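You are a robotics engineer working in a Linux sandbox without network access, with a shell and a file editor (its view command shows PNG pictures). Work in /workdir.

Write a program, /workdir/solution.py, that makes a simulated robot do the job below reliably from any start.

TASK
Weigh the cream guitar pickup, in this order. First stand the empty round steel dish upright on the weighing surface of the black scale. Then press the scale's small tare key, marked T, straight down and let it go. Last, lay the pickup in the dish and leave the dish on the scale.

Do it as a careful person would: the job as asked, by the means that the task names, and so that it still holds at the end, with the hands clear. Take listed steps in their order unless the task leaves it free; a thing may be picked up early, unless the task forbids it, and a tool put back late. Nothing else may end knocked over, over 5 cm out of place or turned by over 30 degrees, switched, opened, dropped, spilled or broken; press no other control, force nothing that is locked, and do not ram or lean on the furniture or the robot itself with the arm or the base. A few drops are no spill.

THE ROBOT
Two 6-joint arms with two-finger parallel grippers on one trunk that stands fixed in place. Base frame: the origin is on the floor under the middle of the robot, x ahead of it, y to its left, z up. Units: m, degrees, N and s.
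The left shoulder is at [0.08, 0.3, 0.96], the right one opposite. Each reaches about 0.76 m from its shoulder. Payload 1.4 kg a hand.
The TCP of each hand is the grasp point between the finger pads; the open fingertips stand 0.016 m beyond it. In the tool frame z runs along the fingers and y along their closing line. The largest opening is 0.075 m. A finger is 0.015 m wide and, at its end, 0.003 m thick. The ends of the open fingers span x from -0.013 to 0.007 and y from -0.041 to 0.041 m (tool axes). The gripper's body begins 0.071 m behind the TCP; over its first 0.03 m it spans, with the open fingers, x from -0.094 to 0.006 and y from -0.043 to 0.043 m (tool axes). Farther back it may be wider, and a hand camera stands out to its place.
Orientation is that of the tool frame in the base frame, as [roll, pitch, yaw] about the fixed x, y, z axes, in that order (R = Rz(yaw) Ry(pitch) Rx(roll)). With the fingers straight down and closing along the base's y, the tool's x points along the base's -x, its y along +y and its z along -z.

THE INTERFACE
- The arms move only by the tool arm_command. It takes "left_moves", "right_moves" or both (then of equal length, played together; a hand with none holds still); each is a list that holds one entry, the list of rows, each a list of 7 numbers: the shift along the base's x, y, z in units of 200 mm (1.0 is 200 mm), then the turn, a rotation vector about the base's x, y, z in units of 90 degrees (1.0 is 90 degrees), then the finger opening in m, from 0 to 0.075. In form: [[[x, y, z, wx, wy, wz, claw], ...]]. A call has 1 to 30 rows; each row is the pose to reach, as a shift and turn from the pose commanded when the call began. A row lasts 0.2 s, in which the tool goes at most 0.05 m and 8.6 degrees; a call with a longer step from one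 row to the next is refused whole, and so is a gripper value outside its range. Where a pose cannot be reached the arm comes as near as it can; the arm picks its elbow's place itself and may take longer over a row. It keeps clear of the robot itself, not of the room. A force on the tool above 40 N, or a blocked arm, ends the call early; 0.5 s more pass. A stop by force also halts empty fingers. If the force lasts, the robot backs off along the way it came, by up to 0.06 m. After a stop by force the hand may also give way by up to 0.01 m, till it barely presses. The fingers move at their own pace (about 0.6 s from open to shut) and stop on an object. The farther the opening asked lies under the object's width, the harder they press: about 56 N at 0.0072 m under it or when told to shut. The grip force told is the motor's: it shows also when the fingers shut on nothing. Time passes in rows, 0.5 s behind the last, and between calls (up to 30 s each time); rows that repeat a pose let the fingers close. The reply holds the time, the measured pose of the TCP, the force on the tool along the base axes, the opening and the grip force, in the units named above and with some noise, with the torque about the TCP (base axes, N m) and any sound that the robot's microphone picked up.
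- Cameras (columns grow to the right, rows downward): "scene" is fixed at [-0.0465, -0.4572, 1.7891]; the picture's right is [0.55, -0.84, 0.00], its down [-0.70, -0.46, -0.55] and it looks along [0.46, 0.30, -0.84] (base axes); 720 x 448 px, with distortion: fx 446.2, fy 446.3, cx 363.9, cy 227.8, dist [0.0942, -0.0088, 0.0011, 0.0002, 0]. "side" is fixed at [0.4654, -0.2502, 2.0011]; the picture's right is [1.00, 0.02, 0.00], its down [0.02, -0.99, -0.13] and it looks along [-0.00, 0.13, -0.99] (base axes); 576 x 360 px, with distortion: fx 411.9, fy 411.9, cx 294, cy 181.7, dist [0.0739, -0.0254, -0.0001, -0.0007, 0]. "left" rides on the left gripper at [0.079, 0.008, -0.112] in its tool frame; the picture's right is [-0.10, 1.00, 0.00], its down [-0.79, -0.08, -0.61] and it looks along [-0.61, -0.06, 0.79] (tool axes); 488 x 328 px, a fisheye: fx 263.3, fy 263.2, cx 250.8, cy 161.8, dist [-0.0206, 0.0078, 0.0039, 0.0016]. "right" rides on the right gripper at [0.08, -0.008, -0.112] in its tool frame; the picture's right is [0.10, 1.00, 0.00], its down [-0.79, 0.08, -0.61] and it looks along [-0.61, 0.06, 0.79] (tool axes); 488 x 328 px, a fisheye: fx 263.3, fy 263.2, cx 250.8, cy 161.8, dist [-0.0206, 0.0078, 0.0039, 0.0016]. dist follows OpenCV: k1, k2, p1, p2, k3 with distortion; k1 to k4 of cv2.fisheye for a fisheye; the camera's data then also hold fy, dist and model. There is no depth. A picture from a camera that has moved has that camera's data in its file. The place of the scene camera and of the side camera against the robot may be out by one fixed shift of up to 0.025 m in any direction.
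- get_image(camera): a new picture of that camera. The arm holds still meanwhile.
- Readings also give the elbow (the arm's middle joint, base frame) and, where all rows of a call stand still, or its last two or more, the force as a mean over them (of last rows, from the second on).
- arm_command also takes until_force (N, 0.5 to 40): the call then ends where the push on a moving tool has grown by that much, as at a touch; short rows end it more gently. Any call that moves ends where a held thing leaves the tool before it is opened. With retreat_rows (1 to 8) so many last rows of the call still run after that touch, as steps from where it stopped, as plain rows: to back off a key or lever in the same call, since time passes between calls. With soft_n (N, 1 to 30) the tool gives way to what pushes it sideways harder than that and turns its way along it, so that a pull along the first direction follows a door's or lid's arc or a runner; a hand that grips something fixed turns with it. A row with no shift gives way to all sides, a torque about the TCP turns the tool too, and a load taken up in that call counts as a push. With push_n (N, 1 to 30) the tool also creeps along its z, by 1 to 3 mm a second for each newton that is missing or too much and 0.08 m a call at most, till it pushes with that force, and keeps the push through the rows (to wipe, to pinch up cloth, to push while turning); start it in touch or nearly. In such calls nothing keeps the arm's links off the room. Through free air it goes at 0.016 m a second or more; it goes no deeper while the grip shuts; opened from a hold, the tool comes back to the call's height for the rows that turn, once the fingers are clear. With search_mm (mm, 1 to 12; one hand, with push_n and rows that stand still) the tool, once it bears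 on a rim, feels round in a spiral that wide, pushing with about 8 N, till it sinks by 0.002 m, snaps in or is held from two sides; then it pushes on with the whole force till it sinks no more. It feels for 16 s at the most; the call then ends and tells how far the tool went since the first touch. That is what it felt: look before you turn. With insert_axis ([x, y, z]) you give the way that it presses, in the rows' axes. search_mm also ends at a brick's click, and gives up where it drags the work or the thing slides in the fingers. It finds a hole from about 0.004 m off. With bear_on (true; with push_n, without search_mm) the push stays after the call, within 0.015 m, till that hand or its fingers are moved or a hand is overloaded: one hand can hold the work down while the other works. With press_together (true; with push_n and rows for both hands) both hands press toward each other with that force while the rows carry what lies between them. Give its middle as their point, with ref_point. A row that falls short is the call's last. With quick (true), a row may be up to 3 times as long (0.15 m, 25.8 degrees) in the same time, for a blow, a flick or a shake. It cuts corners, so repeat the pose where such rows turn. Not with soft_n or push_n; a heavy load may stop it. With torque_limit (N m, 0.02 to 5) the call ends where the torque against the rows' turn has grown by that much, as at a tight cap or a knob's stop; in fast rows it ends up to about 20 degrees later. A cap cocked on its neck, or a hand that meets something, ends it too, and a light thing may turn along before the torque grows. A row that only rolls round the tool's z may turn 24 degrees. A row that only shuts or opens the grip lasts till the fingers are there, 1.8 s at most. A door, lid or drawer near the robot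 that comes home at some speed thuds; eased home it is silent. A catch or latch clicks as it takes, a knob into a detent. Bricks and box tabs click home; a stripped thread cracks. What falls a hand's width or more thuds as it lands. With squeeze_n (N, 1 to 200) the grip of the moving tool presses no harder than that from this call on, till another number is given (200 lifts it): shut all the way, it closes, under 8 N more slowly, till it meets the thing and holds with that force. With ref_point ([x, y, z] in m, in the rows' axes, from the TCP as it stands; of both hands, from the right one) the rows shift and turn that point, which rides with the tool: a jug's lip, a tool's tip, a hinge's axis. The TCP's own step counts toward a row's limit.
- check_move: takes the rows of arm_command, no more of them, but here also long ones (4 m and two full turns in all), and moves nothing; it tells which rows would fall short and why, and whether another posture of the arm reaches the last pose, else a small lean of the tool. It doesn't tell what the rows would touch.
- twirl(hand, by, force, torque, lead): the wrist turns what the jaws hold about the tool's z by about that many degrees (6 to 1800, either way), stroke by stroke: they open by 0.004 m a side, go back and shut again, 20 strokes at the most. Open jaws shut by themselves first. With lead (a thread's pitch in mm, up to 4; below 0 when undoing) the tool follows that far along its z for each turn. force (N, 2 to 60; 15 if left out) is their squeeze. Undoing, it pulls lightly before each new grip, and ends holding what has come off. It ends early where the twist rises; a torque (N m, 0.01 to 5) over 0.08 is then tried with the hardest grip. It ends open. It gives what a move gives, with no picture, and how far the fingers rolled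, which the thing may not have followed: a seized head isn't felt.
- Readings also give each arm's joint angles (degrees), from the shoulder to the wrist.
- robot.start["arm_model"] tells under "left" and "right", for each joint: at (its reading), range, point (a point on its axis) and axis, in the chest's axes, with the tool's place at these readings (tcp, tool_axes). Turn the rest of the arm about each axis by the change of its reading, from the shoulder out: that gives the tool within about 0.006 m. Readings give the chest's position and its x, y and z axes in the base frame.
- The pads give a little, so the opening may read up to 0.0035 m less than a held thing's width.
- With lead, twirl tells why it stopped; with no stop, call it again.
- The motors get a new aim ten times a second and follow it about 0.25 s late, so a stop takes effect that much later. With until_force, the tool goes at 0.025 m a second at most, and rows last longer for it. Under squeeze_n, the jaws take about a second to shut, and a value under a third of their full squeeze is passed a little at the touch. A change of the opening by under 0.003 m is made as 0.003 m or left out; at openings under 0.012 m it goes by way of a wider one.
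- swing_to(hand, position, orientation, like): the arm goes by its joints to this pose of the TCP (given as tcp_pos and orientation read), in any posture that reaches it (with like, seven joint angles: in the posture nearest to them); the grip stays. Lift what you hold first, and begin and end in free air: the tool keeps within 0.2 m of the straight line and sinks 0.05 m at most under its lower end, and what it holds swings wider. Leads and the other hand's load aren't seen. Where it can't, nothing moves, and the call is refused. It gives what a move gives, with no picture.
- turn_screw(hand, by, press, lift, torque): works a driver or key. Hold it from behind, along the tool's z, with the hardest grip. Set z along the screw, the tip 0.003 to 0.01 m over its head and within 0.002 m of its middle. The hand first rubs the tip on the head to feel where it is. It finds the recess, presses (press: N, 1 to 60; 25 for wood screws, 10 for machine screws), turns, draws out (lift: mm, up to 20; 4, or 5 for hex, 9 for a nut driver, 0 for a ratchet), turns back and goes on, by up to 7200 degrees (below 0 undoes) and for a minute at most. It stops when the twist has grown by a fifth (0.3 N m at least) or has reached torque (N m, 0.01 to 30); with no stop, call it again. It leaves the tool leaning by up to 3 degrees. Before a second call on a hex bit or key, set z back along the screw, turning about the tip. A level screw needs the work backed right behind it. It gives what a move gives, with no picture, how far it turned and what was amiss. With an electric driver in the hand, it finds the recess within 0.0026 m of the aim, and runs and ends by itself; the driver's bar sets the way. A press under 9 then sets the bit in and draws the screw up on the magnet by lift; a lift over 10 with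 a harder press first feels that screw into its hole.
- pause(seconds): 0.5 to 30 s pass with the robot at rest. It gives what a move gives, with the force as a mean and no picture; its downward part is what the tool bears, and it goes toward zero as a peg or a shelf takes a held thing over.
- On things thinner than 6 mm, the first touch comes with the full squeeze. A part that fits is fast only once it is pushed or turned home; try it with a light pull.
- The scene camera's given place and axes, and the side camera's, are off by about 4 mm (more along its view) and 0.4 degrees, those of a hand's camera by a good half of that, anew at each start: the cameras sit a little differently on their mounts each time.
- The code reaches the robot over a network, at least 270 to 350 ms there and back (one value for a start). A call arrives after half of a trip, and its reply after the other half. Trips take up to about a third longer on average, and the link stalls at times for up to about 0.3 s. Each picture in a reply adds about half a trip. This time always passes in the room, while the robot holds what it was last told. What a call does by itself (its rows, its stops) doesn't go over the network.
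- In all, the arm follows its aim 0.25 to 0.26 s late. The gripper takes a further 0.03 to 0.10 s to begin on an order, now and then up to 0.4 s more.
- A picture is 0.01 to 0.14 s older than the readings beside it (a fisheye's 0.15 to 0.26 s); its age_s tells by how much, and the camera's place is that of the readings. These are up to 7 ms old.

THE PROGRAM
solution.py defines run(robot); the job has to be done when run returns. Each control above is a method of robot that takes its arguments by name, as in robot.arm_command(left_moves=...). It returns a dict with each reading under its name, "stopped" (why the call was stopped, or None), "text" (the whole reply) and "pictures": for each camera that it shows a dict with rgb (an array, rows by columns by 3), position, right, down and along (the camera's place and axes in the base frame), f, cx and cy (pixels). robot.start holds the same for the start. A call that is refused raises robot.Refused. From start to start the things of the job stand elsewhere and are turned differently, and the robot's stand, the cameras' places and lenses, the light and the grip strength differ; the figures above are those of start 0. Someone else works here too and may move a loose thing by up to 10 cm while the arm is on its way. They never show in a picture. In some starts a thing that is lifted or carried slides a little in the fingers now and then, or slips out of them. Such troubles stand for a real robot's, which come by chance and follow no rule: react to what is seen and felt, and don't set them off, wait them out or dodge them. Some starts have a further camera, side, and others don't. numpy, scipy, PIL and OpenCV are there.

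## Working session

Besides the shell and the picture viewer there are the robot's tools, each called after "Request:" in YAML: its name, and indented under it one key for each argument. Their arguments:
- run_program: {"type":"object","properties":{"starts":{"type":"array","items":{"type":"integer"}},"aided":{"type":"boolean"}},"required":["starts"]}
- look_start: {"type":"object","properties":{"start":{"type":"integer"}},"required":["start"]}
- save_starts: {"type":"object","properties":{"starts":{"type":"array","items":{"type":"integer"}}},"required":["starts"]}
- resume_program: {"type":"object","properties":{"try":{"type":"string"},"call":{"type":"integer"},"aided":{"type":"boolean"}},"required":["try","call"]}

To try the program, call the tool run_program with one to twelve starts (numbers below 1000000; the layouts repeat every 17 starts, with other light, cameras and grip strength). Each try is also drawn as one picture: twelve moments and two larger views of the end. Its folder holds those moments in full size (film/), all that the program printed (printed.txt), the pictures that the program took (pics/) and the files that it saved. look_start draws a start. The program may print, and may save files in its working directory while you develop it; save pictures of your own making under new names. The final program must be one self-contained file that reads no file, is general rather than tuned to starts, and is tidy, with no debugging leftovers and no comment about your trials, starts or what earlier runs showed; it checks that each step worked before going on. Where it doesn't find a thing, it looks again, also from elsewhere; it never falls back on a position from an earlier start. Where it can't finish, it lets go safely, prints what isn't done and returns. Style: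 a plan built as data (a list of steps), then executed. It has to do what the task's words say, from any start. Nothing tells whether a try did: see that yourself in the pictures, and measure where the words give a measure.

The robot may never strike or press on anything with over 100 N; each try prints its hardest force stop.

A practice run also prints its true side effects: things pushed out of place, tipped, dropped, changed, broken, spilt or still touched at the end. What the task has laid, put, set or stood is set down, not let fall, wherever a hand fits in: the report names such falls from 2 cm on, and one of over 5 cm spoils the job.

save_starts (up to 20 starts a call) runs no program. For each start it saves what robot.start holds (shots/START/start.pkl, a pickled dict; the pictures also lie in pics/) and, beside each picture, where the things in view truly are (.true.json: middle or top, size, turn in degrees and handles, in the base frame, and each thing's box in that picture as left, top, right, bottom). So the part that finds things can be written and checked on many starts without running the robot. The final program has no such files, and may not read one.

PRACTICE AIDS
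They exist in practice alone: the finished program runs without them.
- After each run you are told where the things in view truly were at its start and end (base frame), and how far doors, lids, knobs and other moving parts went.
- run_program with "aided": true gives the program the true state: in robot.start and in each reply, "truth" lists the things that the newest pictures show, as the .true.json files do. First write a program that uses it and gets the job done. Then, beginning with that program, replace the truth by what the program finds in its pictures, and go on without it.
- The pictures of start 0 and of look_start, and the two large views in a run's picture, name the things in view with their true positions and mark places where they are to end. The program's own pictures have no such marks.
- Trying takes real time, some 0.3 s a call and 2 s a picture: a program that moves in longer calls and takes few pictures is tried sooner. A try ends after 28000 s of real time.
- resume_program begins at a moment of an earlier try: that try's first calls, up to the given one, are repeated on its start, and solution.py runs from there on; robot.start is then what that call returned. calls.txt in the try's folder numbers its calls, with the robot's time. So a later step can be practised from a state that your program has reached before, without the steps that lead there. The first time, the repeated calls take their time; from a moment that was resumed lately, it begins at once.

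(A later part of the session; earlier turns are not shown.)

View /workdir/view/s.png

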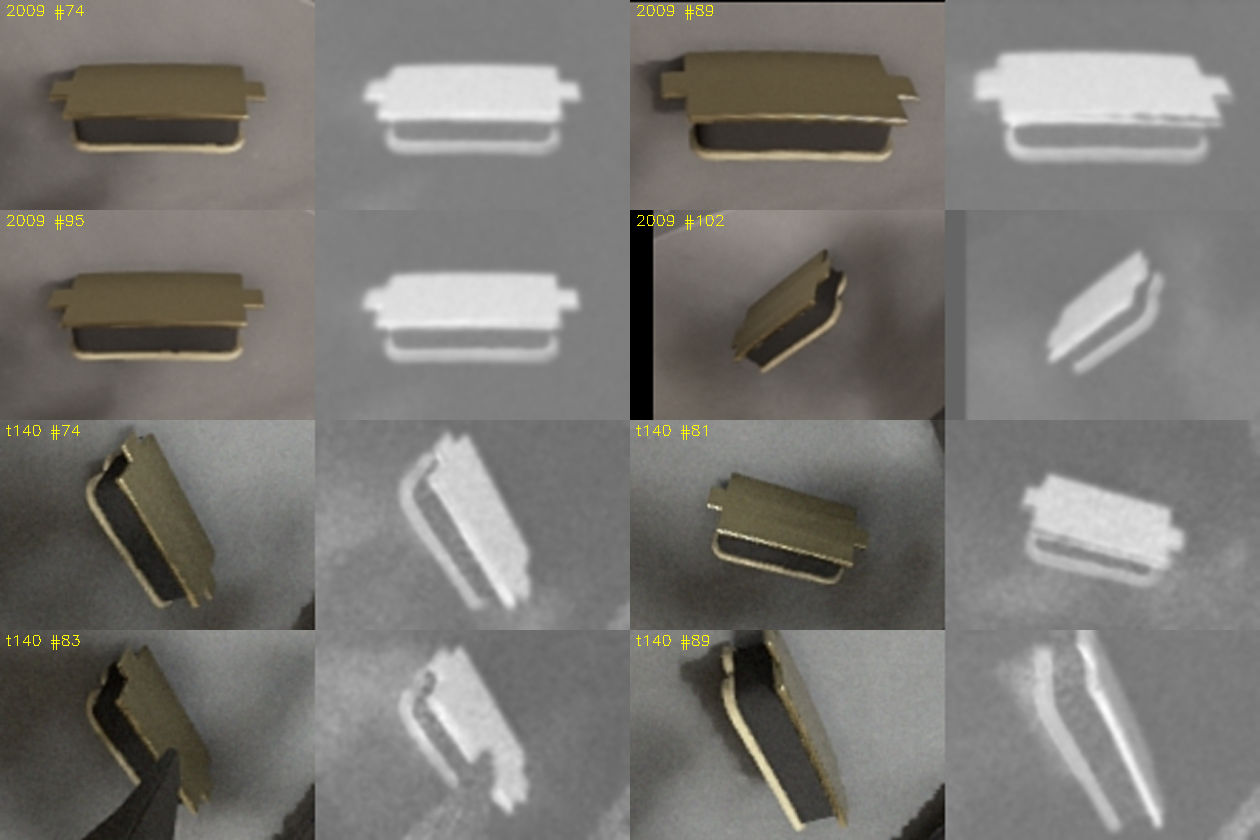

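```bash
cd /workdir/dev; cat build.sh; wc -l p*.py; cat p1_head.py p2_vision.py
```

```text
#!/bin/bash
cd /workdir/dev
cat p1_head.py p2_vision.py p3_calibration.py p4_arm.py p5_room.py p6_eyes.py p7_steps.py > /workdir/solution.py
[ "$1" = final ] || cat debug.py >> /workdir/solution.py
python3 -m py_compile /workdir/solution.py && wc -l /workdir/solution.py
  224 p1_head.py
  270 p2_vision.py
  141 p3_calibration.py
  153 p4_arm.py
  225 p5_room.py
  138 p6_eyes.py
  240 p7_steps.py
 1391 total
"""Weigh the guitar pickup: dish onto the scale, press the tare key, pickup into the dish.

The fixed cameras give a first idea of where things are; the hand camera measures them.
The scale serves as a calibration target for the arm, whose readings are some degrees off.
Tool poses are chosen from candidates by reach and clearance. PLAN, at the end, lists the steps.
Units are metres, degrees and newtons; a thing's pose is that of the middle of its foot.
"""
import copy
from collections import namedtuple

import cv2
import numpy as np
from scipy.spatial.transform import Rotation

HAND = "right"
FIXED_CAMERAS = ("scene", "side")
BENCH_HEIGHT = 0.90  # nominal; the calibration measures it
BENCH_MIDDLE, BENCH_HALF = np.array([0.58, -0.22, BENCH_HEIGHT]), np.array([0.18, 0.42])  # the part within reach
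WAITING_PLACE = np.array([0.40, -0.35, 1.03])  # of the hand, in front of the bench
NEAR_DEPTH = 0.62  # up to here the bench's front is free

# The scale, with x from its display toward its back.
SCALE_HALF = np.array([0.110, 0.085])
SCALE_HEIGHT = 0.018
SCALE_CORNER = 0.020
DISPLAY_MIDDLE = np.array([-0.0861, 0.0, SCALE_HEIGHT])
DISPLAY_HALF = np.array([0.01235, 0.0308])
KEY_TOP = np.array([-0.086, -0.055, SCALE_HEIGHT + 0.003])
PAN_MIDDLE = np.array([0.018, 0.0, SCALE_HEIGHT])

# The dish, a flared bowl on a narrower foot, as circles of (radius, height).
DISH_RIM, DISH_FLOOR, DISH_FOOT = np.array([[0.0735, 0.042], [0.063, 0.012], [0.045, 0.0]])
DISH_WALL = np.array([0.0705, 0.042])  # the wall's top, under the rim's lip
DISH_FLARE = np.degrees(np.arctan2(*(DISH_WALL - DISH_FLOOR)))
DISH_INSIDE = 0.014  # the height at which a thing lies in it

PICKUP_HALF = np.array([0.034, 0.018])
PICKUP_HEIGHT = 0.018
PICKUP_TABS = 0.0415  # from the middle to the end of a mounting tab
POLE_PITCH = 0.0102

# The hand, in tool axes. A finger's y counts outward from its pad.
WIDE_OPEN = 0.075
FINGER_BACK = np.array([[0.007, 0.0023, 0.0134], [0.007, 0.0069, -0.0124], [0.007, 0.0253, -0.057]])
FINGER_FRONT = np.array([[-0.0077, 0.0, 0.0134], [-0.0481, 0.0, -0.045]])
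FINGER_SECTIONS = [((-0.006, 0.007), (0, 0.003), (0.016,)), ((-0.026, 0.007), (0, 0.007), (-0.0124,)),
                   ((-0.056, 0.007), (0, 0.025), (-0.057,))]
FINGERTIP = np.array([0.005, 0.0, 0.016])
BODY = (-0.094, -0.044, 0.006), (-0.055, 0, 0.055), (-0.057, -0.10)
CAMERA = (0.066, 0.096), (-0.023, 0.007), (-0.10, -0.13)
CAMERA_STALK = (0.02, 0.04), (-0.015, 0.01), (-0.10, -0.13)
WRIST = (-0.15, -0.08, -0.01), (-0.035, 0.035), (-0.14, -0.21)  # does not roll with the tool

# How the things are handled.
# A grip: the opening on the way in, the gaps that mean a hold, how much wider it lets go, and the load.
Grip = namedtuple("Grip", "name opening least_gap most_gap release weight")
BY_WALL = Grip("dish", 0.04, 0.001, 0.008, 0.025, 2.5)
BY_SIDES = Grip("pickup", 0.058, 0.031, 0.040, 0.011, 1.2)
BY_ENDS = Grip("pickup", WIDE_OPEN, 0.060, 0.072, 0.011, 1.2)
HOVER = 0.05  # the hand looks again from this far above its goal
JUST_ABOVE = 0.022  # and pauses this far above it
CARRY = 0.04  # the height of a carried thing over the bench
KEY_FORCE = 5.0  # added after the click, to take the key all the way down

ORIGIN = np.zeros(3)
X_AXIS, Y_AXIS, UP = np.eye(3)
FINGERS_DOWN = np.diag([-1.0, 1.0, -1.0])


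class Trouble(Exception):
    """A step did not work out."""


# ---------------------------------------------------------------- geometry

def unit(v):
    v = np.asarray(v, float)
    return v / np.maximum(np.linalg.norm(v, axis=-1, keepdims=True), 1e-12)


def turn(axis, degrees):
    """Rotation matrices about one axis, for one angle or an array of angles."""
    x, y, z = unit(axis)
    k = np.array([[0, -z, y], [z, 0, -x], [-y, x, 0]])
    a = np.radians(degrees)[..., None, None]
    return np.eye(3) + np.sin(a) * k + (1 - np.cos(a)) * (k @ k)


def from_rotvec(degrees):
    return Rotation.from_rotvec(degrees, degrees=True).as_matrix()


def to_rotvec(R):
    return Rotation.from_matrix(R).as_rotvec(degrees=True)


def apply(R, v):
    return (R @ np.asarray(v, float)[..., None])[..., 0]


def transposed(R):
    return np.swapaxes(R, -1, -2)


def angle_about(axis, a, b):
    """The signed angle that turns a to b about the axis."""
    return np.degrees(np.arctan2(np.cross(a, b) @ axis, (a * b).sum(-1) - (a @ axis) * (b @ axis)))


def wrapped(degrees, period=360.0):
    return (degrees + period / 2) % period - period / 2


def flat_distance(a, b):
    return np.linalg.norm((a - b)[..., :2], axis=-1)


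def grid(*axes):
    """Every combination of the given values, as one flat array for each axis."""
    return [values.ravel() for values in np.meshgrid(*(np.array(a, float) for a in axes), indexing="ij")]


class Pose(namedtuple("Pose", "p R")):
    """A position and an orientation, or arrays of them."""

    def __matmul__(self, other):
        return Pose(self.at(other.p), self.R @ other.R)

    def at(self, point):
        return self.p + apply(self.R, point)

    def carry(self, points):
        """A whole set of points as each pose places it."""
        return self.p[..., None, :] + points @ transposed(self.R)

    def local(self, points):
        return (points - self.p) @ self.R

    def inverse(self):
        return Pose(-apply(transposed(self.R), self.p), transposed(self.R))

    def shifted(self, by):
        p = self.p + by
        return Pose(p, np.broadcast_to(self.R, p.shape + (3,)))

    def take(self, index):
        return Pose(self.p[index], self.R[index])

    @property
    def yaw(self):
        return np.degrees(np.arctan2(self.R[..., 1, 0], self.R[..., 0, 0]))

    @property
    def tilt(self):
        return np.degrees(np.arccos(np.clip(self.R[..., 2, 2], -1, 1)))


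def standing(x, y, z, yaw):
    x, y, z, yaw = np.broadcast_arrays(x, y, z, yaw)
    return Pose(np.stack([x, y, z], -1).astype(float), turn(UP, yaw))


def offset(six):
    """The pose made of a shift and a rotation vector."""
    return Pose(six[..., :3], from_rotvec(six[..., 3:]))


class Chain:
    """Forward and inverse kinematics of the arm, for single poses or arrays of them."""

    LEAST_BEND = 14  # a straighter elbow is hard to control

    def __init__(self, start):
        model = start["arm_model"][HAND]
        chest, axes = np.array(start["chest position"]), np.array(start["chest axes"])
        used = [i for i, axis in enumerate(model["axis"]) if np.linalg.norm(axis) > 0.5]
        self.at = np.array(model["at"])[used]
        self.low, self.high = np.array(model["range"])[used].T
        self.points = chest + np.array(model["point"])[used] @ axes
        self.axes = unit(np.array(model["axis"])[used] @ axes)
        self.tool = Pose(chest + np.array(model["tcp"]) @ axes,
                         from_rotvec(to_rotvec((np.array(model["tool_axes"]) @ axes).T)))
        self.wrist = self.points[5] + self.axes[5] * ((self.points[4] - self.points[5]) @ self.axes[5])
        self.upper, self.lower = np.diff(self.points[1:4], axis=0)
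        self.straight = self.at[2] - angle_about(self.axes[1], self.upper, self.lower)  # the elbow's reading
        self.low[2] = self.straight + self.LEAST_BEND / 2

    def bearing(self, point):
        """The direction in which a point lies from the arm's foot."""
        return angle_about(UP, X_AXIS, point - self.points[0])

    def links(self, q):
        """The motion of each link from the model's posture to the joint angles q."""
        moved = [Pose(np.zeros(3), np.eye(3))]
        for i, (point, axis) in enumerate(zip(self.points, self.axes)):
            step = turn(axis, q[..., i] - self.at[i])
            moved.append(moved[-1] @ Pose(point - apply(step, point), step))
        return moved[1:]

    def forward(self, q):
        return self.links(q)[-1] @ self.tool

    def inverse(self, pose, offsets=0.0):
        """Joint angles for tool poses, and the degrees left to the nearest limit (below 0: out of reach)."""
        pt, ax = self.points, self.axes
        total = pose.R @ self.tool.R.T
        wrist = pose.p + apply(total, self.wrist - self.tool.p) - pt[0]
        swing = angle_about(ax[0], self.wrist - pt[0], wrist)
        back = turn(ax[0], -swing)
        total, wrist = back @ total, apply(back, wrist) + pt[0]
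        along = apply(total, ax[5])
        rest = angle_about(ax[4], ax[1], ax[5])
        yaw = np.sign(rest) * np.degrees(np.arccos(np.clip(along @ ax[1], -1, 1))) - rest
        pitch = angle_about(ax[1], apply(turn(ax[4], yaw), ax[5]), along)
        pitched = turn(ax[1], pitch)
        roll = angle_about(ax[5], ax[4], apply(transposed(pitched @ turn(ax[4], yaw)) @ total, ax[4]))
        span = wrist - apply(pitched, self.wrist - pt[3]) - pt[1]
        u, v = np.linalg.norm(self.upper), np.linalg.norm(self.lower)
        bend = np.degrees(np.arccos(np.clip(((span * span).sum(-1) - u * u - v * v) / (2 * u * v), -1, 1)))
        elbow = self.straight + bend - self.at[2]
        shoulder = angle_about(ax[1], self.upper + apply(turn(ax[1], elbow), self.lower), span)
        q = wrapped(self.at + np.stack([swing, shoulder, elbow, pitch - shoulder - elbow, yaw, roll], -1) - offsets)
        spare = np.minimum(q - self.low, self.high - q).min(-1)
        return q, np.minimum(spare, (q[..., 2] - self.straight - self.LEAST_BEND) / 3)


# ---------------------------------------------------------------- pictures

class Lens:
    """A camera's projection: a pinhole with distortion, or a fisheye."""

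    def __init__(self, picture):
        self.focal = np.array([picture["f"], picture.get("fy", picture["f"])])
        self.middle = np.array([picture["cx"], picture["cy"]])
        self.dist = np.array(picture.get("dist", np.zeros(5)), float)
        self.fisheye = picture.get("model") == "fisheye"

    def pixels(self, points):
        """Where points given in the camera's axes appear."""
        x, y, z = np.moveaxis(points, -1, 0)
        k = self.dist
        if self.fisheye:
            r = np.hypot(x, y) + 1e-12
            a = np.arctan2(r, z)
            gain = a * np.polyval([k[3], k[2], k[1], k[0], 1], a * a) / r
            u, v = x * gain, y * gain
        else:
            x, y = x / np.maximum(z, 1e-3), y / np.maximum(z, 1e-3)
            r2 = np.minimum(x * x + y * y, 2)
            gain = np.polyval([k[4], k[1], k[0], 1], r2)
            u = x * gain + 2 * k[2] * x * y + k[3] * (r2 + 2 * x * x)
            v = y * gain + 2 * k[3] * x * y + k[2] * (r2 + 2 * y * y)
        return np.stack([u, v], -1) * self.focal + self.middle


def given_pose(picture):
    axes = np.array([picture["right"], picture["down"], picture["along"]]).T
    return Pose(np.array(picture["position"]), from_rotvec(to_rotvec(axes)))


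def sample(image, uv):
    """The image's values at an array of pixel positions; 0 outside it."""
    flat = np.clip(uv, -9, 9999).astype(np.float32).reshape(-1, uv.shape[-2], 2)
    return cv2.remap(image, flat, None, cv2.INTER_LINEAR).reshape(uv.shape[:-1] + image.shape[2:])


def blurred(image, sigma):
    return cv2.GaussianBlur(image, (0, 0), sigma)


class View:
    """A picture, the pose it was taken from, and the images that the searches work on."""

    def __init__(self, picture, pose=None):
        self.lens = Lens(picture)
        self.pose = given_pose(picture) if pose is None else pose
        rgb = picture["rgb"].astype(np.float32)
        self.grey = blurred(rgb.mean(2), 0.6)
        self.cream = blurred(np.log(np.maximum(rgb[..., 0] + rgb[..., 1] - rgb[..., 2], 0) + 60), 0.6)
        smooth = blurred(np.log(rgb + 25), 0.8)
        gy, gx = np.gradient(smooth, axis=(0, 1))
        tensor = blurred(np.dstack([(gx * gx - gy * gy).mean(2), 2 * (gx * gy).mean(2),
                                    (gx * gx + gy * gy).mean(2)]), 0.8)
        strength = np.sqrt(tensor[..., 2:]) + 1e-6
        self.edges = tensor[..., :2] / (strength * (strength + 0.025))  # doubled direction, length 0 to 1
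        self.free = cv2.erode((blurred(rgb.max(2), 1.0) > 4).astype(np.float32), np.ones((7, 7)),
                              borderType=cv2.BORDER_CONSTANT, borderValue=0)

    def project(self, points):
        return self.lens.pixels(self.pose.local(points))

    def hide(self, points):
        """Leave out what lies behind the convex body with these corners."""
        hull = cv2.convexHull(self.project(points).astype(np.int32))
        cv2.fillConvexPoly(self.free, hull, 0)
        cv2.polylines(self.free, [hull], True, 0, 9)

    def sees(self, uv):
        return sample(self.free, uv) > 0.99


def maximise(score, x, spread, rounds=9, tries=160):
    """Climb a score that takes many parameter rows at once; returns the best row and its score."""
    rng = np.random.default_rng(0)
    best, shape = np.array(x, float), np.diag(np.array(spread, float))
    for _ in range(rounds):
        rows = np.vstack([best, best + rng.standard_normal((tries, len(best))) @ shape.T])
        values = score(rows)
        order = np.argsort(-values)
        best, top = rows[order[0]], values[order[0]]
        good = rows[order[:tries // 10]] - best
        shape = np.linalg.cholesky(0.7 * good.T @ good / len(good) + 0.1 * shape @ shape.T)
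    return best, top


def refine(finder, view, expected, play, pivot=ORIGIN):
    """(score, pose) of the best match near a pose, which may be off by the play: a shift and a turn about the pivot."""
    def poses(rows):
        change = offset(rows * play)
        return expected @ change.shifted(pivot - apply(change.R, pivot))

    row, score = maximise(lambda rows: finder.score(view, poses(rows)) - 0.002 * (rows * rows).sum(-1),
                          np.zeros(6), np.ones(6), rounds=14, tries=200)
    return score, poses(row)


def best_first(hits):
    return sorted(hits, key=lambda hit: -hit[0])


def peaks(values, radius, count):
    """Indices of the highest local maxima of a 2D array."""
    values = values.astype(np.float32)
    local = (values >= cv2.dilate(values, np.ones((2 * radius + 1,) * 2))) & (values > 0)
    return sorted(map(tuple, np.argwhere(local)), key=lambda i: -values[i])[:count]


def area(middle, half, step, z):
    """A level, square grid of points."""
    steps = np.arange(-half, half + step / 2, step)
    x, y = np.meshgrid(middle[0] + steps, middle[1] + steps)
    return np.stack([x, y, np.full_like(x, z)], -1)


def box_distance(points, half, corner=0.0):
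    """Signed distance from a box about the origin, in as many dimensions as half has."""
    d = np.abs(points[..., :len(half)]) - half + corner
    return np.linalg.norm(np.maximum(d, 0), axis=-1) + np.minimum(d.max(-1), 0) - corner


def trials(reach, yaws):
    """Rows of x, y and yaw to try at a light spot, which may lie off the middle of the patch by the reach."""
    x, y, yaws = grid(*(np.arange(-most, most + 1e-6, 0.007) for most in reach), yaws)
    return np.column_stack([apply(turn(UP, yaws), np.stack([x, y, 0 * x], -1))[:, :2], yaws])


class Pattern:
    """The light and dark of a thing's flat top, round one light patch (the anchor)."""

    def __init__(self, points, shades, weights, anchor=None, trials=None):
        used = weights > 0
        self.points, self.shades, self.weights = points[used], shades[used], weights[used] / weights.sum()
        self.anchor, self.trials = anchor, trials

    def score(self, view, poses):
        """Correlation with the picture for each pose, lowered where much is hidden or pale."""
        uv = view.project(poses.carry(self.points))
        w = self.weights * view.sees(uv)
        seen = w.sum(-1)
        w = w / (seen[..., None] + 1e-9)
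        a, b = (v - (w * v).sum(-1, keepdims=True) for v in (sample(view.cream, uv), self.shades))
        spread = ((w * a * a).sum(-1) + 0.04 ** 2) * ((w * b * b).sum(-1) + 0.03 ** 2)
        return (w * a * b).sum(-1) / np.sqrt(spread) * np.minimum(1, seen / 0.7)

    def find(self, view, middle, half, z):
        """(score, pose) of the likely places within a square, for a thing standing at height z."""
        points = area(middle, half, 0.003, z + self.anchor[2])
        uv = view.project(points)
        seen, shade = view.sees(uv).astype(np.float32), sample(view.cream, uv)
        inner, outer = (blurred(shade * seen, s) / (blurred(seen, s) + 1e-6) for s in (3.5, 10))

        def poses(rows):
            placed = standing(rows[..., 0], rows[..., 1], z, rows[..., 2])
            return placed.shifted(-apply(placed.R, self.anchor * [1, 1, 0]))

        found = []
        for i in peaks((inner - outer - 0.03) * seen, 7, 4 + int(30 * half)):
            rows = np.append(points[i][:2], 0) + self.trials
            values = self.score(view, poses(rows))
            if values.max() > 0.35:
                best, value = maximise(lambda r: self.score(view, poses(r)), rows[values.argmax()],
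                                       [0.004, 0.004, 6], rounds=7, tries=80)
                found.append((value, poses(best)))
        return found


def scale_pattern(laden):
    """A pale display on a black slab; when laden, without the part that the dish may hide."""
    points = area([0, 0], 0.126, 0.006, SCALE_HEIGHT).reshape(-1, 3)
    body = box_distance(points, SCALE_HALF, SCALE_CORNER)
    display = box_distance(points - DISPLAY_MIDDLE, DISPLAY_HALF)
    shades = np.where(display < 0, 1.0, np.where(body < 0, 0.0, 0.5))
    weights = np.where(display < 0.012, 8.0, 1.0) * (body < 0.016)
    if laden:
        weights *= points[:, 0] < DISPLAY_MIDDLE[0] + 0.028
    return Pattern(points, shades, weights, DISPLAY_MIDDLE, trials((0.007, 0.014), range(-72, 73, 8)))


def bobbin_pattern():
    """The pickup's two cream bobbins side by side, each with six dark poles."""
    half = PICKUP_HALF[1] / 2
    x, y = grid((np.arange(-12, 12) + 0.5) * POLE_PITCH / 3, (np.arange(-8, 8) + 0.5) * half / 2.5)
    points = np.stack([x, y, np.full_like(x, PICKUP_HEIGHT)], -1)
    bobbin = box_distance(np.stack([x, np.abs(y) - half], -1), np.array([PICKUP_HALF[0], half]), half)
    pole = (np.abs(x) < 3 * POLE_PITCH) & (np.hypot(x % POLE_PITCH - POLE_PITCH / 2, np.abs(y) - half) < 0.002)
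    shades = np.where(pole, 0.4, np.clip(0.5 - bobbin / 0.002, 0, 1))
    shades[(np.abs(y) < half / 2) & (np.abs(x) < PICKUP_HALF[0] - half)] = 1.0
    return Pattern(points, shades, 1.0 * (bobbin < 0.007), UP * PICKUP_HEIGHT, trials((0.021, 0.007), range(0, 180, 12)))


def pole_pattern():
    """Only the pickup's twelve poles, against the cream between them."""
    step, y = grid(range(-5, 6), np.array([-1, -0.4, 0.4, 1]) * PICKUP_HALF[1] / 2)
    in_row = np.abs(y) > PICKUP_HALF[1] / 3
    points = np.stack([step * POLE_PITCH / 2, y, np.full_like(y, PICKUP_HEIGHT)], -1)
    return Pattern(points, 1.0 - in_row * (step % 2), 1.0 + in_row)


class PickupFace:
    """The pickup is found by its bobbins; from near by, its poles tell it from other light patches."""

    BOBBINS, POLES = bobbin_pattern(), pole_pattern()

    def score(self, view, poses):
        return (self.BOBBINS.score(view, poses) + self.POLES.score(view, poses)) / 2

    def find(self, view, middle, half, z):
        hits = self.BOBBINS.find(view, middle, half, z)
        if view.lens.fisheye:
            hits = [refine(self, view, pose, [0.003, 0.003, 0, 0, 0, 2]) for score, pose in hits if score > 0.5]
        return hits


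def ring(radius, z, count):
    a = np.linspace(0, 2 * np.pi, count, endpoint=False)
    return np.stack([radius * np.cos(a), radius * np.sin(a), np.full(count, z)], -1)


class DishOutline:
    """The dish is known by two circles: its rim, and the edge of its floor."""

    @staticmethod
    def score(view, poses, count=48):
        """How well edges in the picture run along the two circles, for each pose."""
        eye = poses.inverse().at(view.pose.p)[..., None, :]
        total = weight = 0
        for circle in (DISH_RIM, DISH_FLOOR):
            points = ring(*circle, count)
            uv = view.project(poses.carry(points))
            tx, ty = np.moveaxis(unit(np.roll(uv, -1, -2) - np.roll(uv, 1, -2)), -1, 0)
            edge = sample(view.edges, uv)
            seen = view.sees(uv)
            if circle is DISH_FLOOR:
                share = (DISH_RIM[1] - circle[1]) / np.maximum(eye[..., 2:] - circle[1], 1e-3)
                seen &= np.linalg.norm((points + (eye - points) * share)[..., :2], axis=-1) < DISH_WALL[0]
            total = total + (seen * (edge[..., 0] * (ty * ty - tx * tx) - edge[..., 1] * 2 * tx * ty)).sum(-1)
            weight = weight + seen.sum(-1)
        return total / np.maximum(weight, 1.1 * count)

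    def find(self, view, middle, half, z, R=np.eye(3)):
        """(score, pose) of the likely places within a square, for a dish with its foot at height z."""
        def score(places, count=48):
            eye = (view.pose.p - places) @ R
            steep = flat_distance(eye, ORIGIN) < 3.7 * (eye[..., 2] - DISH_RIM[1])  # edge-on, any line would match
            return steep * self.score(view, Pose(places, R), count)

        points = area(middle, half, 0.003 if view.lens.fisheye else 0.005, z)
        found = []
        for i in peaks(np.array([score(row, 24) for row in points]), 5, 4):
            best, value = maximise(lambda rows: score(np.insert(rows, 2, z, axis=1)), points[i][:2], [0.004, 0.004],
                                   rounds=5, tries=60)
            found.append((value, Pose(np.append(best, z), R)))
        return found

    def find_fallen(self, view, middle, half, z):
        """Like find, for a dish that has slipped and now leans or lies on what it fell onto."""
        postures = [(turn(UP, yaw) @ turn(X_AXIS, tilt), DISH_FOOT[0] * np.radians(tilt))
                    for yaw, tilt in zip(*grid(range(0, 360, 30), (11, 19)))] + [(np.eye(3), PICKUP_HEIGHT)]
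        hits = best_first(hit for R, lift in postures for hit in self.find(view, middle, half, z + lift, R))
        refined = [refine(self, view, pose, [0.003, 0.003, 0.002, 2, 2, 0]) for _, pose in hits[:4]]
        return [(0.85 * score, pose) for score, pose in refined]  # with more freedom, more things match


SCALE, LADEN_SCALE, PICKUP, DISH = scale_pattern(False), scale_pattern(True), PickupFace(), DishOutline()
```

```bash
cd /workdir/dev; cat p3_calibration.py p4_arm.py
```

```text
# ---------------------------------------------------------------- calibration

Edges = namedtuple("Edges", "points tangents bright")  # bright: the direction toward the lighter side


def edges_along(lines, fractions):
    """Edge points on straight lines, each line given as (start, end, direction of the lighter side)."""
    rows = [(a + t * (b - a), unit(b - a), bright) for a, b, bright in lines for t in fractions]
    return Edges(*np.array(rows, float).transpose(1, 0, 2))


def box_sides(middle, half, corner, outward):
    """The four straight sides of a level box with round corners."""
    lines = []
    for across, along in ((X_AXIS, Y_AXIS), (Y_AXIS, X_AXIS), (-X_AXIS, Y_AXIS), (-Y_AXIS, X_AXIS)):
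        centre, reach = middle + across * np.append(half, 0), along * np.append(half - corner, 0)
        lines.append((centre - reach, centre + reach, outward * across))
    return lines


def finger_edges(opening):
    lines = []
    for side in (-1, 1):
        back, front = ((c + Y_AXIS * opening / 2) * [1, side, 1] for c in (FINGER_BACK, FINGER_FRONT))
        outward = side * Y_AXIS
        lines += [(back[0], back[1], outward), (back[1], back[2], outward), (front[0], front[1], -outward)]
    return edges_along(lines, np.linspace(0.12, 0.75, 7))


DISPLAY_EDGES = edges_along(box_sides(DISPLAY_MIDDLE, DISPLAY_HALF, 0.003, -1), np.linspace(0, 1, 9))
OUTLINE_EDGES = edges_along(box_sides(UP * SCALE_HEIGHT, SCALE_HALF, SCALE_CORNER, 1), np.linspace(0, 1, 16))


def find_edges(view, placed, edges, reach):
    """Search some pixels across each edge; returns the pixels, the normals and which edges were found."""
    uv = view.lens.pixels(placed.at(edges.points))
    tangent = unit(view.lens.pixels(placed.at(edges.points + 1e-3 * edges.tangents)) - uv)
    normal = tangent[:, ::-1] * [-1, 1]
    lighter = view.lens.pixels(placed.at(edges.points + 1e-3 * edges.bright)) - uv
    normal *= np.sign((lighter * normal).sum(-1, keepdims=True))
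    steps = np.arange(-reach, reach + 0.01, 0.25)
    across = uv[:, None] + steps[:, None] * normal[:, None]
    profile = np.mean([sample(view.grey, across + k * tangent[:, None]) for k in (-1.5, 0, 1.5)], axis=0)
    slope = cv2.GaussianBlur(np.gradient(profile, 0.25, axis=1), (0, 0), 2, sigmaY=0.01)
    best = slope.argmax(1)
    uv = uv + steps[best, None] * normal
    return uv, normal, (slope.max(1) > 4) & (best > 0) & (best < len(steps) - 1) & view.sees(uv)


class Calibration:
    """A Kalman filter for what lies between the arm's readings and what its camera sees.

    Its state: the joints' offsets, the error of the camera's mount, the scale's x, y, z and yaw,
    and the slack that the offsets leave unexplained in the present posture.
    """

    JOINTS, MOUNT, SCALE, SLACK = slice(0, 6), slice(6, 12), slice(12, 16), slice(16, 22)
    SPREAD = np.array([1.5] * 6 + [0.003] * 3 + [0.3] * 3 + [0.05, 0.05, 0.004, 20] + [0.001] * 3 + [0.25] * 3)
    PIXEL_NOISE = 0.6

    def __init__(self, chain, mount):
        self.chain, self.given_mount = chain, mount
        self.state = np.zeros(len(self.SPREAD))
        self.state[self.SCALE] = [0, 0, BENCH_HEIGHT, 0]
        self.covariance = np.diag(self.SPREAD ** 2)

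    def mount(self, state):
        return self.given_mount @ offset(state[..., self.MOUNT])

    def tool(self, joints, state):
        return self.chain.forward(joints + state[..., self.JOINTS]) @ offset(state[..., self.SLACK])

    def camera(self, joints, state):
        return self.tool(joints, state) @ self.mount(state)

    def scale(self, state):
        return standing(*np.moveaxis(state[..., self.SCALE], -1, 0))

    def forget(self, part, value):
        """Begin anew with a part of the state."""
        part = np.arange(len(self.state))[part]
        self.state[part] = value
        self.covariance[part, :] = self.covariance[:, part] = 0
        self.covariance[part, part] = self.SPREAD[part] ** 2

    def fit(self, view, placed, rounds, state):
        """Match edges to the picture; placed(state) gives their frame in the camera's axes.

        Returns the new state, its covariance and the number of edge points that agree with it.
        """
        prior, steps = np.linalg.inv(self.covariance), self.SPREAD * 1e-3
        for edges, reach in rounds:
            uv, normal, found = find_edges(view, placed(state), edges, reach)
            for _ in range(4):
                trials = placed(state + np.vstack([0 * steps, np.diag(steps)]))
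                misses = ((view.lens.pixels(trials.carry(edges.points)) - uv) * normal).sum(-1)
                miss, slopes = misses[0], (misses[1:] - misses[0]) / steps[:, None]
                weighted = slopes * found / (1 + (miss / max(0.5, reach / 5)) ** 2) / self.PIXEL_NOISE ** 2
                information = prior + weighted @ slopes.T
                state = state - np.linalg.solve(information, weighted @ miss + prior @ (state - self.state))
        return state, np.linalg.inv(information), int((found & (np.abs(miss) < 1)).sum())

    def learn_mount(self, view, opening):
        """The outline of the open fingers tells how the camera sits on the hand."""
        edges = finger_edges(opening)
        state, covariance, agreeing = self.fit(view, lambda s: self.mount(s).inverse(),
                                               [(edges, reach) for reach in (8, 5, 3, 2)], self.state)
        if agreeing > 0.6 * len(edges.points):
            self.state, self.covariance = state, covariance
        return agreeing > 0.6 * len(edges.points)

    def learn_scale(self, view, joints, guess):
        """Match the scale's display and outline, which lie about at the guess; tells whether that worked."""
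        eye = guess.local(view.pose.p)
        averted = ((OUTLINE_EDGES.points - eye) * OUTLINE_EDGES.bright).sum(-1) > 0.01
        both = Edges(*(np.vstack([a, b[averted]]) for a, b in zip(DISPLAY_EDGES, OUTLINE_EDGES)))
        rounds = [(DISPLAY_EDGES, 6), (DISPLAY_EDGES, 4)] + [(both, reach) for reach in (14, 8, 4, 2)]
        start = self.state.copy()
        start[self.SCALE] = [*guess.p, guess.yaw]
        moved = copy.deepcopy(self)
        moved.forget(self.SCALE.start + np.array([0, 1, 3]), [*guess.p[:2], guess.yaw])
        for belief in (self, moved):
            state, covariance, agreeing = belief.fit(
                view, lambda s: self.camera(joints, s).inverse() @ self.scale(s), rounds, start)
            change = state - belief.state
            if agreeing >= 30 and change @ np.linalg.solve(belief.covariance, change) < 40:
                self.state, self.covariance = state, covariance
                return True
        return False


def display_shows_weight(view, scale):
    """Whether the text is as wide as several digits and not a lone 0; None if the view does not show it."""
    down, along = np.meshgrid(np.linspace(-0.75, 0.75, 14), np.linspace(-0.85, 0.85, 35))
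    uv = view.project(scale.at(DISPLAY_MIDDLE + np.stack([down, along, 0 * down], -1) * np.append(DISPLAY_HALF, 0)))
    if not view.sees(uv).all():
        return None
    ink, outer = sample(view.grey, uv).std(1), np.abs(along[:, 0]) > 0.62
    return bool(ink[outer].mean() > 0.5 * ink[~outer].mean())


# ---------------------------------------------------------------- the arm

SHARES = np.linspace(0, 1, 25)[1:, None]  # of a way, at which it is worked out


def lattice(spans):
    return np.stack(grid(*spans), -1)


def finger_sections(opening, side):
    return [(lattice(section) + Y_AXIS * opening / 2) * [1, side, 1] for section in FINGER_SECTIONS]


def hand_parts(opening):
    """The corners of the convex parts of the hand that its camera sees."""
    fingers = [finger_sections(opening, side) for side in (-1, 1)]
    return [np.vstack(finger[i:i + 2]) for finger in fingers for i in (0, 1)] + [lattice(BODY)]


def hand_points(opening):
    """Points all over the hand, for judging clearance."""
    fingers = [finger_sections(opening, side) for side in (-1, 1)]
    edges = [np.linspace(finger[i], finger[i + 1], 7).reshape(-1, 3) for finger in fingers for i in (0, 1)]
    return np.vstack(edges + [lattice(part) for part in (BODY, CAMERA, CAMERA_STALK)])


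def between(a, b):
    """Poses on the straight way from a to b."""
    return Pose(a.p + SHARES * (b.p - a.p), from_rotvec(SHARES * to_rotvec(b.R @ a.R.T)) @ a.R)


def apart(a, b):
    """The distance and the angle between poses."""
    cosine = (np.sum(a.R * b.R, axis=(-1, -2)) - 1) / 2
    return np.linalg.norm(a.p - b.p, axis=-1), np.degrees(np.arccos(np.clip(cosine, -1, 1)))


class Arm:
    """The working arm, in true poses: the calibration turns them into readings and back.

    Its joints are soft and come to rest off their aim, so the aim leads by their friction, and by a trim for the load.
    """

    ROWS = 28
    FRICTION = np.array([0.14, 0.58, 0.3, 0.3, 0.3, 0.24])  # the degrees by which each joint trails
    SOFTNESS = np.array([0.75, 0.75, 0.75, 3.5, 4, 4])  # degrees for each newton metre
    MOST_TRIM = np.array([2, 4, 5, 6, 3, 2])

    def __init__(self, robot):
        self.robot, self.reading = robot, robot.start
        self.chain = Chain(robot.start)
        mount = self.read_pose.inverse() @ given_pose(robot.start["pictures"][HAND])
        self.calibration = Calibration(self.chain, mount)
        self.aim = self.wanted = self.joints
        self.trim, self.opening = np.zeros(6), WIDE_OPEN

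    @property
    def read_pose(self):
        angles = self.reading[HAND + "_orientation"]
        return Pose(np.array(self.reading[HAND + "_tcp_pos"]),
                    Rotation.from_euler("xyz", angles, degrees=True).as_matrix())

    @property
    def joints(self):
        return self.chain.inverse(self.read_pose)[0]

    @property
    def pose(self):
        return self.calibration.tool(self.joints, self.calibration.state)

    @property
    def goal(self):
        """The pose to which the tool was last sent."""
        return self.calibration.tool(self.wanted, self.calibration.state)

    @property
    def camera(self):
        return self.calibration.camera(self.joints, self.calibration.state)

    @property
    def gap(self):
        return self.reading[HAND + "_finger_gap"]

    def solve(self, poses):
        """The joint readings at which the tool has these poses, and the degrees left to a limit."""
        state = self.calibration.state
        return self.chain.inverse(poses @ offset(state[Calibration.SLACK]).inverse(), state[Calibration.JOINTS])

    def trim_for(self, pose, force):
        """The trim with which the tool at this pose exerts a force."""
        chain = self.chain
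        torques = [apply(link.R, axis) @ np.cross(pose.p - link.at(point), force)
                   for link, point, axis in zip(chain.links(self.solve(pose)[0]), chain.points, chain.axes)]
        return self.SOFTNESS * torques

    def command(self, aims):
        """One call: a row for each set of joint angles, then two at rest."""
        now, poses = self.chain.forward(self.aim), self.chain.forward(np.vstack([aims, aims[[-1, -1]]]))
        rows = np.column_stack([(poses.p - now.p) / 0.2, to_rotvec(poses.R @ now.R.T) / 90,
                                np.full(len(poses.p), self.opening)])
        try:
            self.reading = self.robot.arm_command(**{HAND + "_moves": [rows.tolist()]})
        except self.robot.Refused as refusal:
            raise Trouble(f"the move was refused: {refusal}") from None
        self.aim = aims[-1]
        if self.reading["stopped"] or "out of reach" in self.reading["text"]:
            self.aim, self.wanted, self.trim = self.joints, self.joints, np.zeros(6)
            raise Trouble(f"the move ended early: {self.reading['stopped'] or 'out of reach'}")

    def follow(self, poses, step=0.025, trim=None):
        """Go along poses by at most a step a row, while the trim changes to the one given."""
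        wanted, before = self.solve(poses)[0], self.trim
        self.trim = np.clip(before if trim is None else trim, -self.MOST_TRIM, self.MOST_TRIM)
        lead = self.FRICTION * np.clip((wanted[-1] - self.joints) / 0.1, -1, 1)
        way = wanted + lead + np.linspace(before, self.trim, len(wanted) + 1)[1:]
        way = np.vstack([self.aim, np.clip(way, self.chain.low + 1.5, self.chain.high - 1.5)])
        distances, angles = apart(self.chain.forward(way[:-1]), self.chain.forward(way[1:]))
        progress = np.append(0, np.cumsum(np.maximum(distances, angles / 200) / step + 1e-6))
        marks = np.linspace(0, progress[-1], int(progress[-1]) + 2)[1:]
        aims = np.column_stack([np.interp(marks, progress, angle) for angle in way.T])
        self.wanted = wanted[-1]
        for first in range(0, len(aims), self.ROWS):
            self.command(aims[first:first + self.ROWS])

    def move(self, goal, step=0.012, trim=None):
        """Go straight to a pose."""
        self.follow(between(self.goal, goal), step, trim)

    def settle(self, goal, tolerance=0.002, tries=4, most=np.inf):
        """Go straight to a pose and trim away a sag of at most so much; returns the distance that remains."""
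        self.move(goal, 0.006)
        for _ in range(tries):
            distance, angle = apart(self.pose, goal)
            if max(distance, angle / 1000) < tolerance or distance > most:
                break
            self.move(goal, trim=self.trim + (self.solve(goal)[0] - self.joints) * min(1, 0.01 / distance))
        return apart(self.pose, goal)[0]

    def lower(self, depth):
        """Aim lower; tells whether the tool followed."""
        height = self.pose.p[2]
        self.move(self.goal.shifted(-UP * depth), depth / 2)
        return height - self.pose.p[2] > depth / 3

    def relax(self):
        """Aim at where the tool is, so that it neither presses nor springs away."""
        self.move(self.pose, trim=np.zeros(6))

    def grip(self, opening):
        self.opening = opening
        self.command(np.tile(self.aim, (3, 1)))
```

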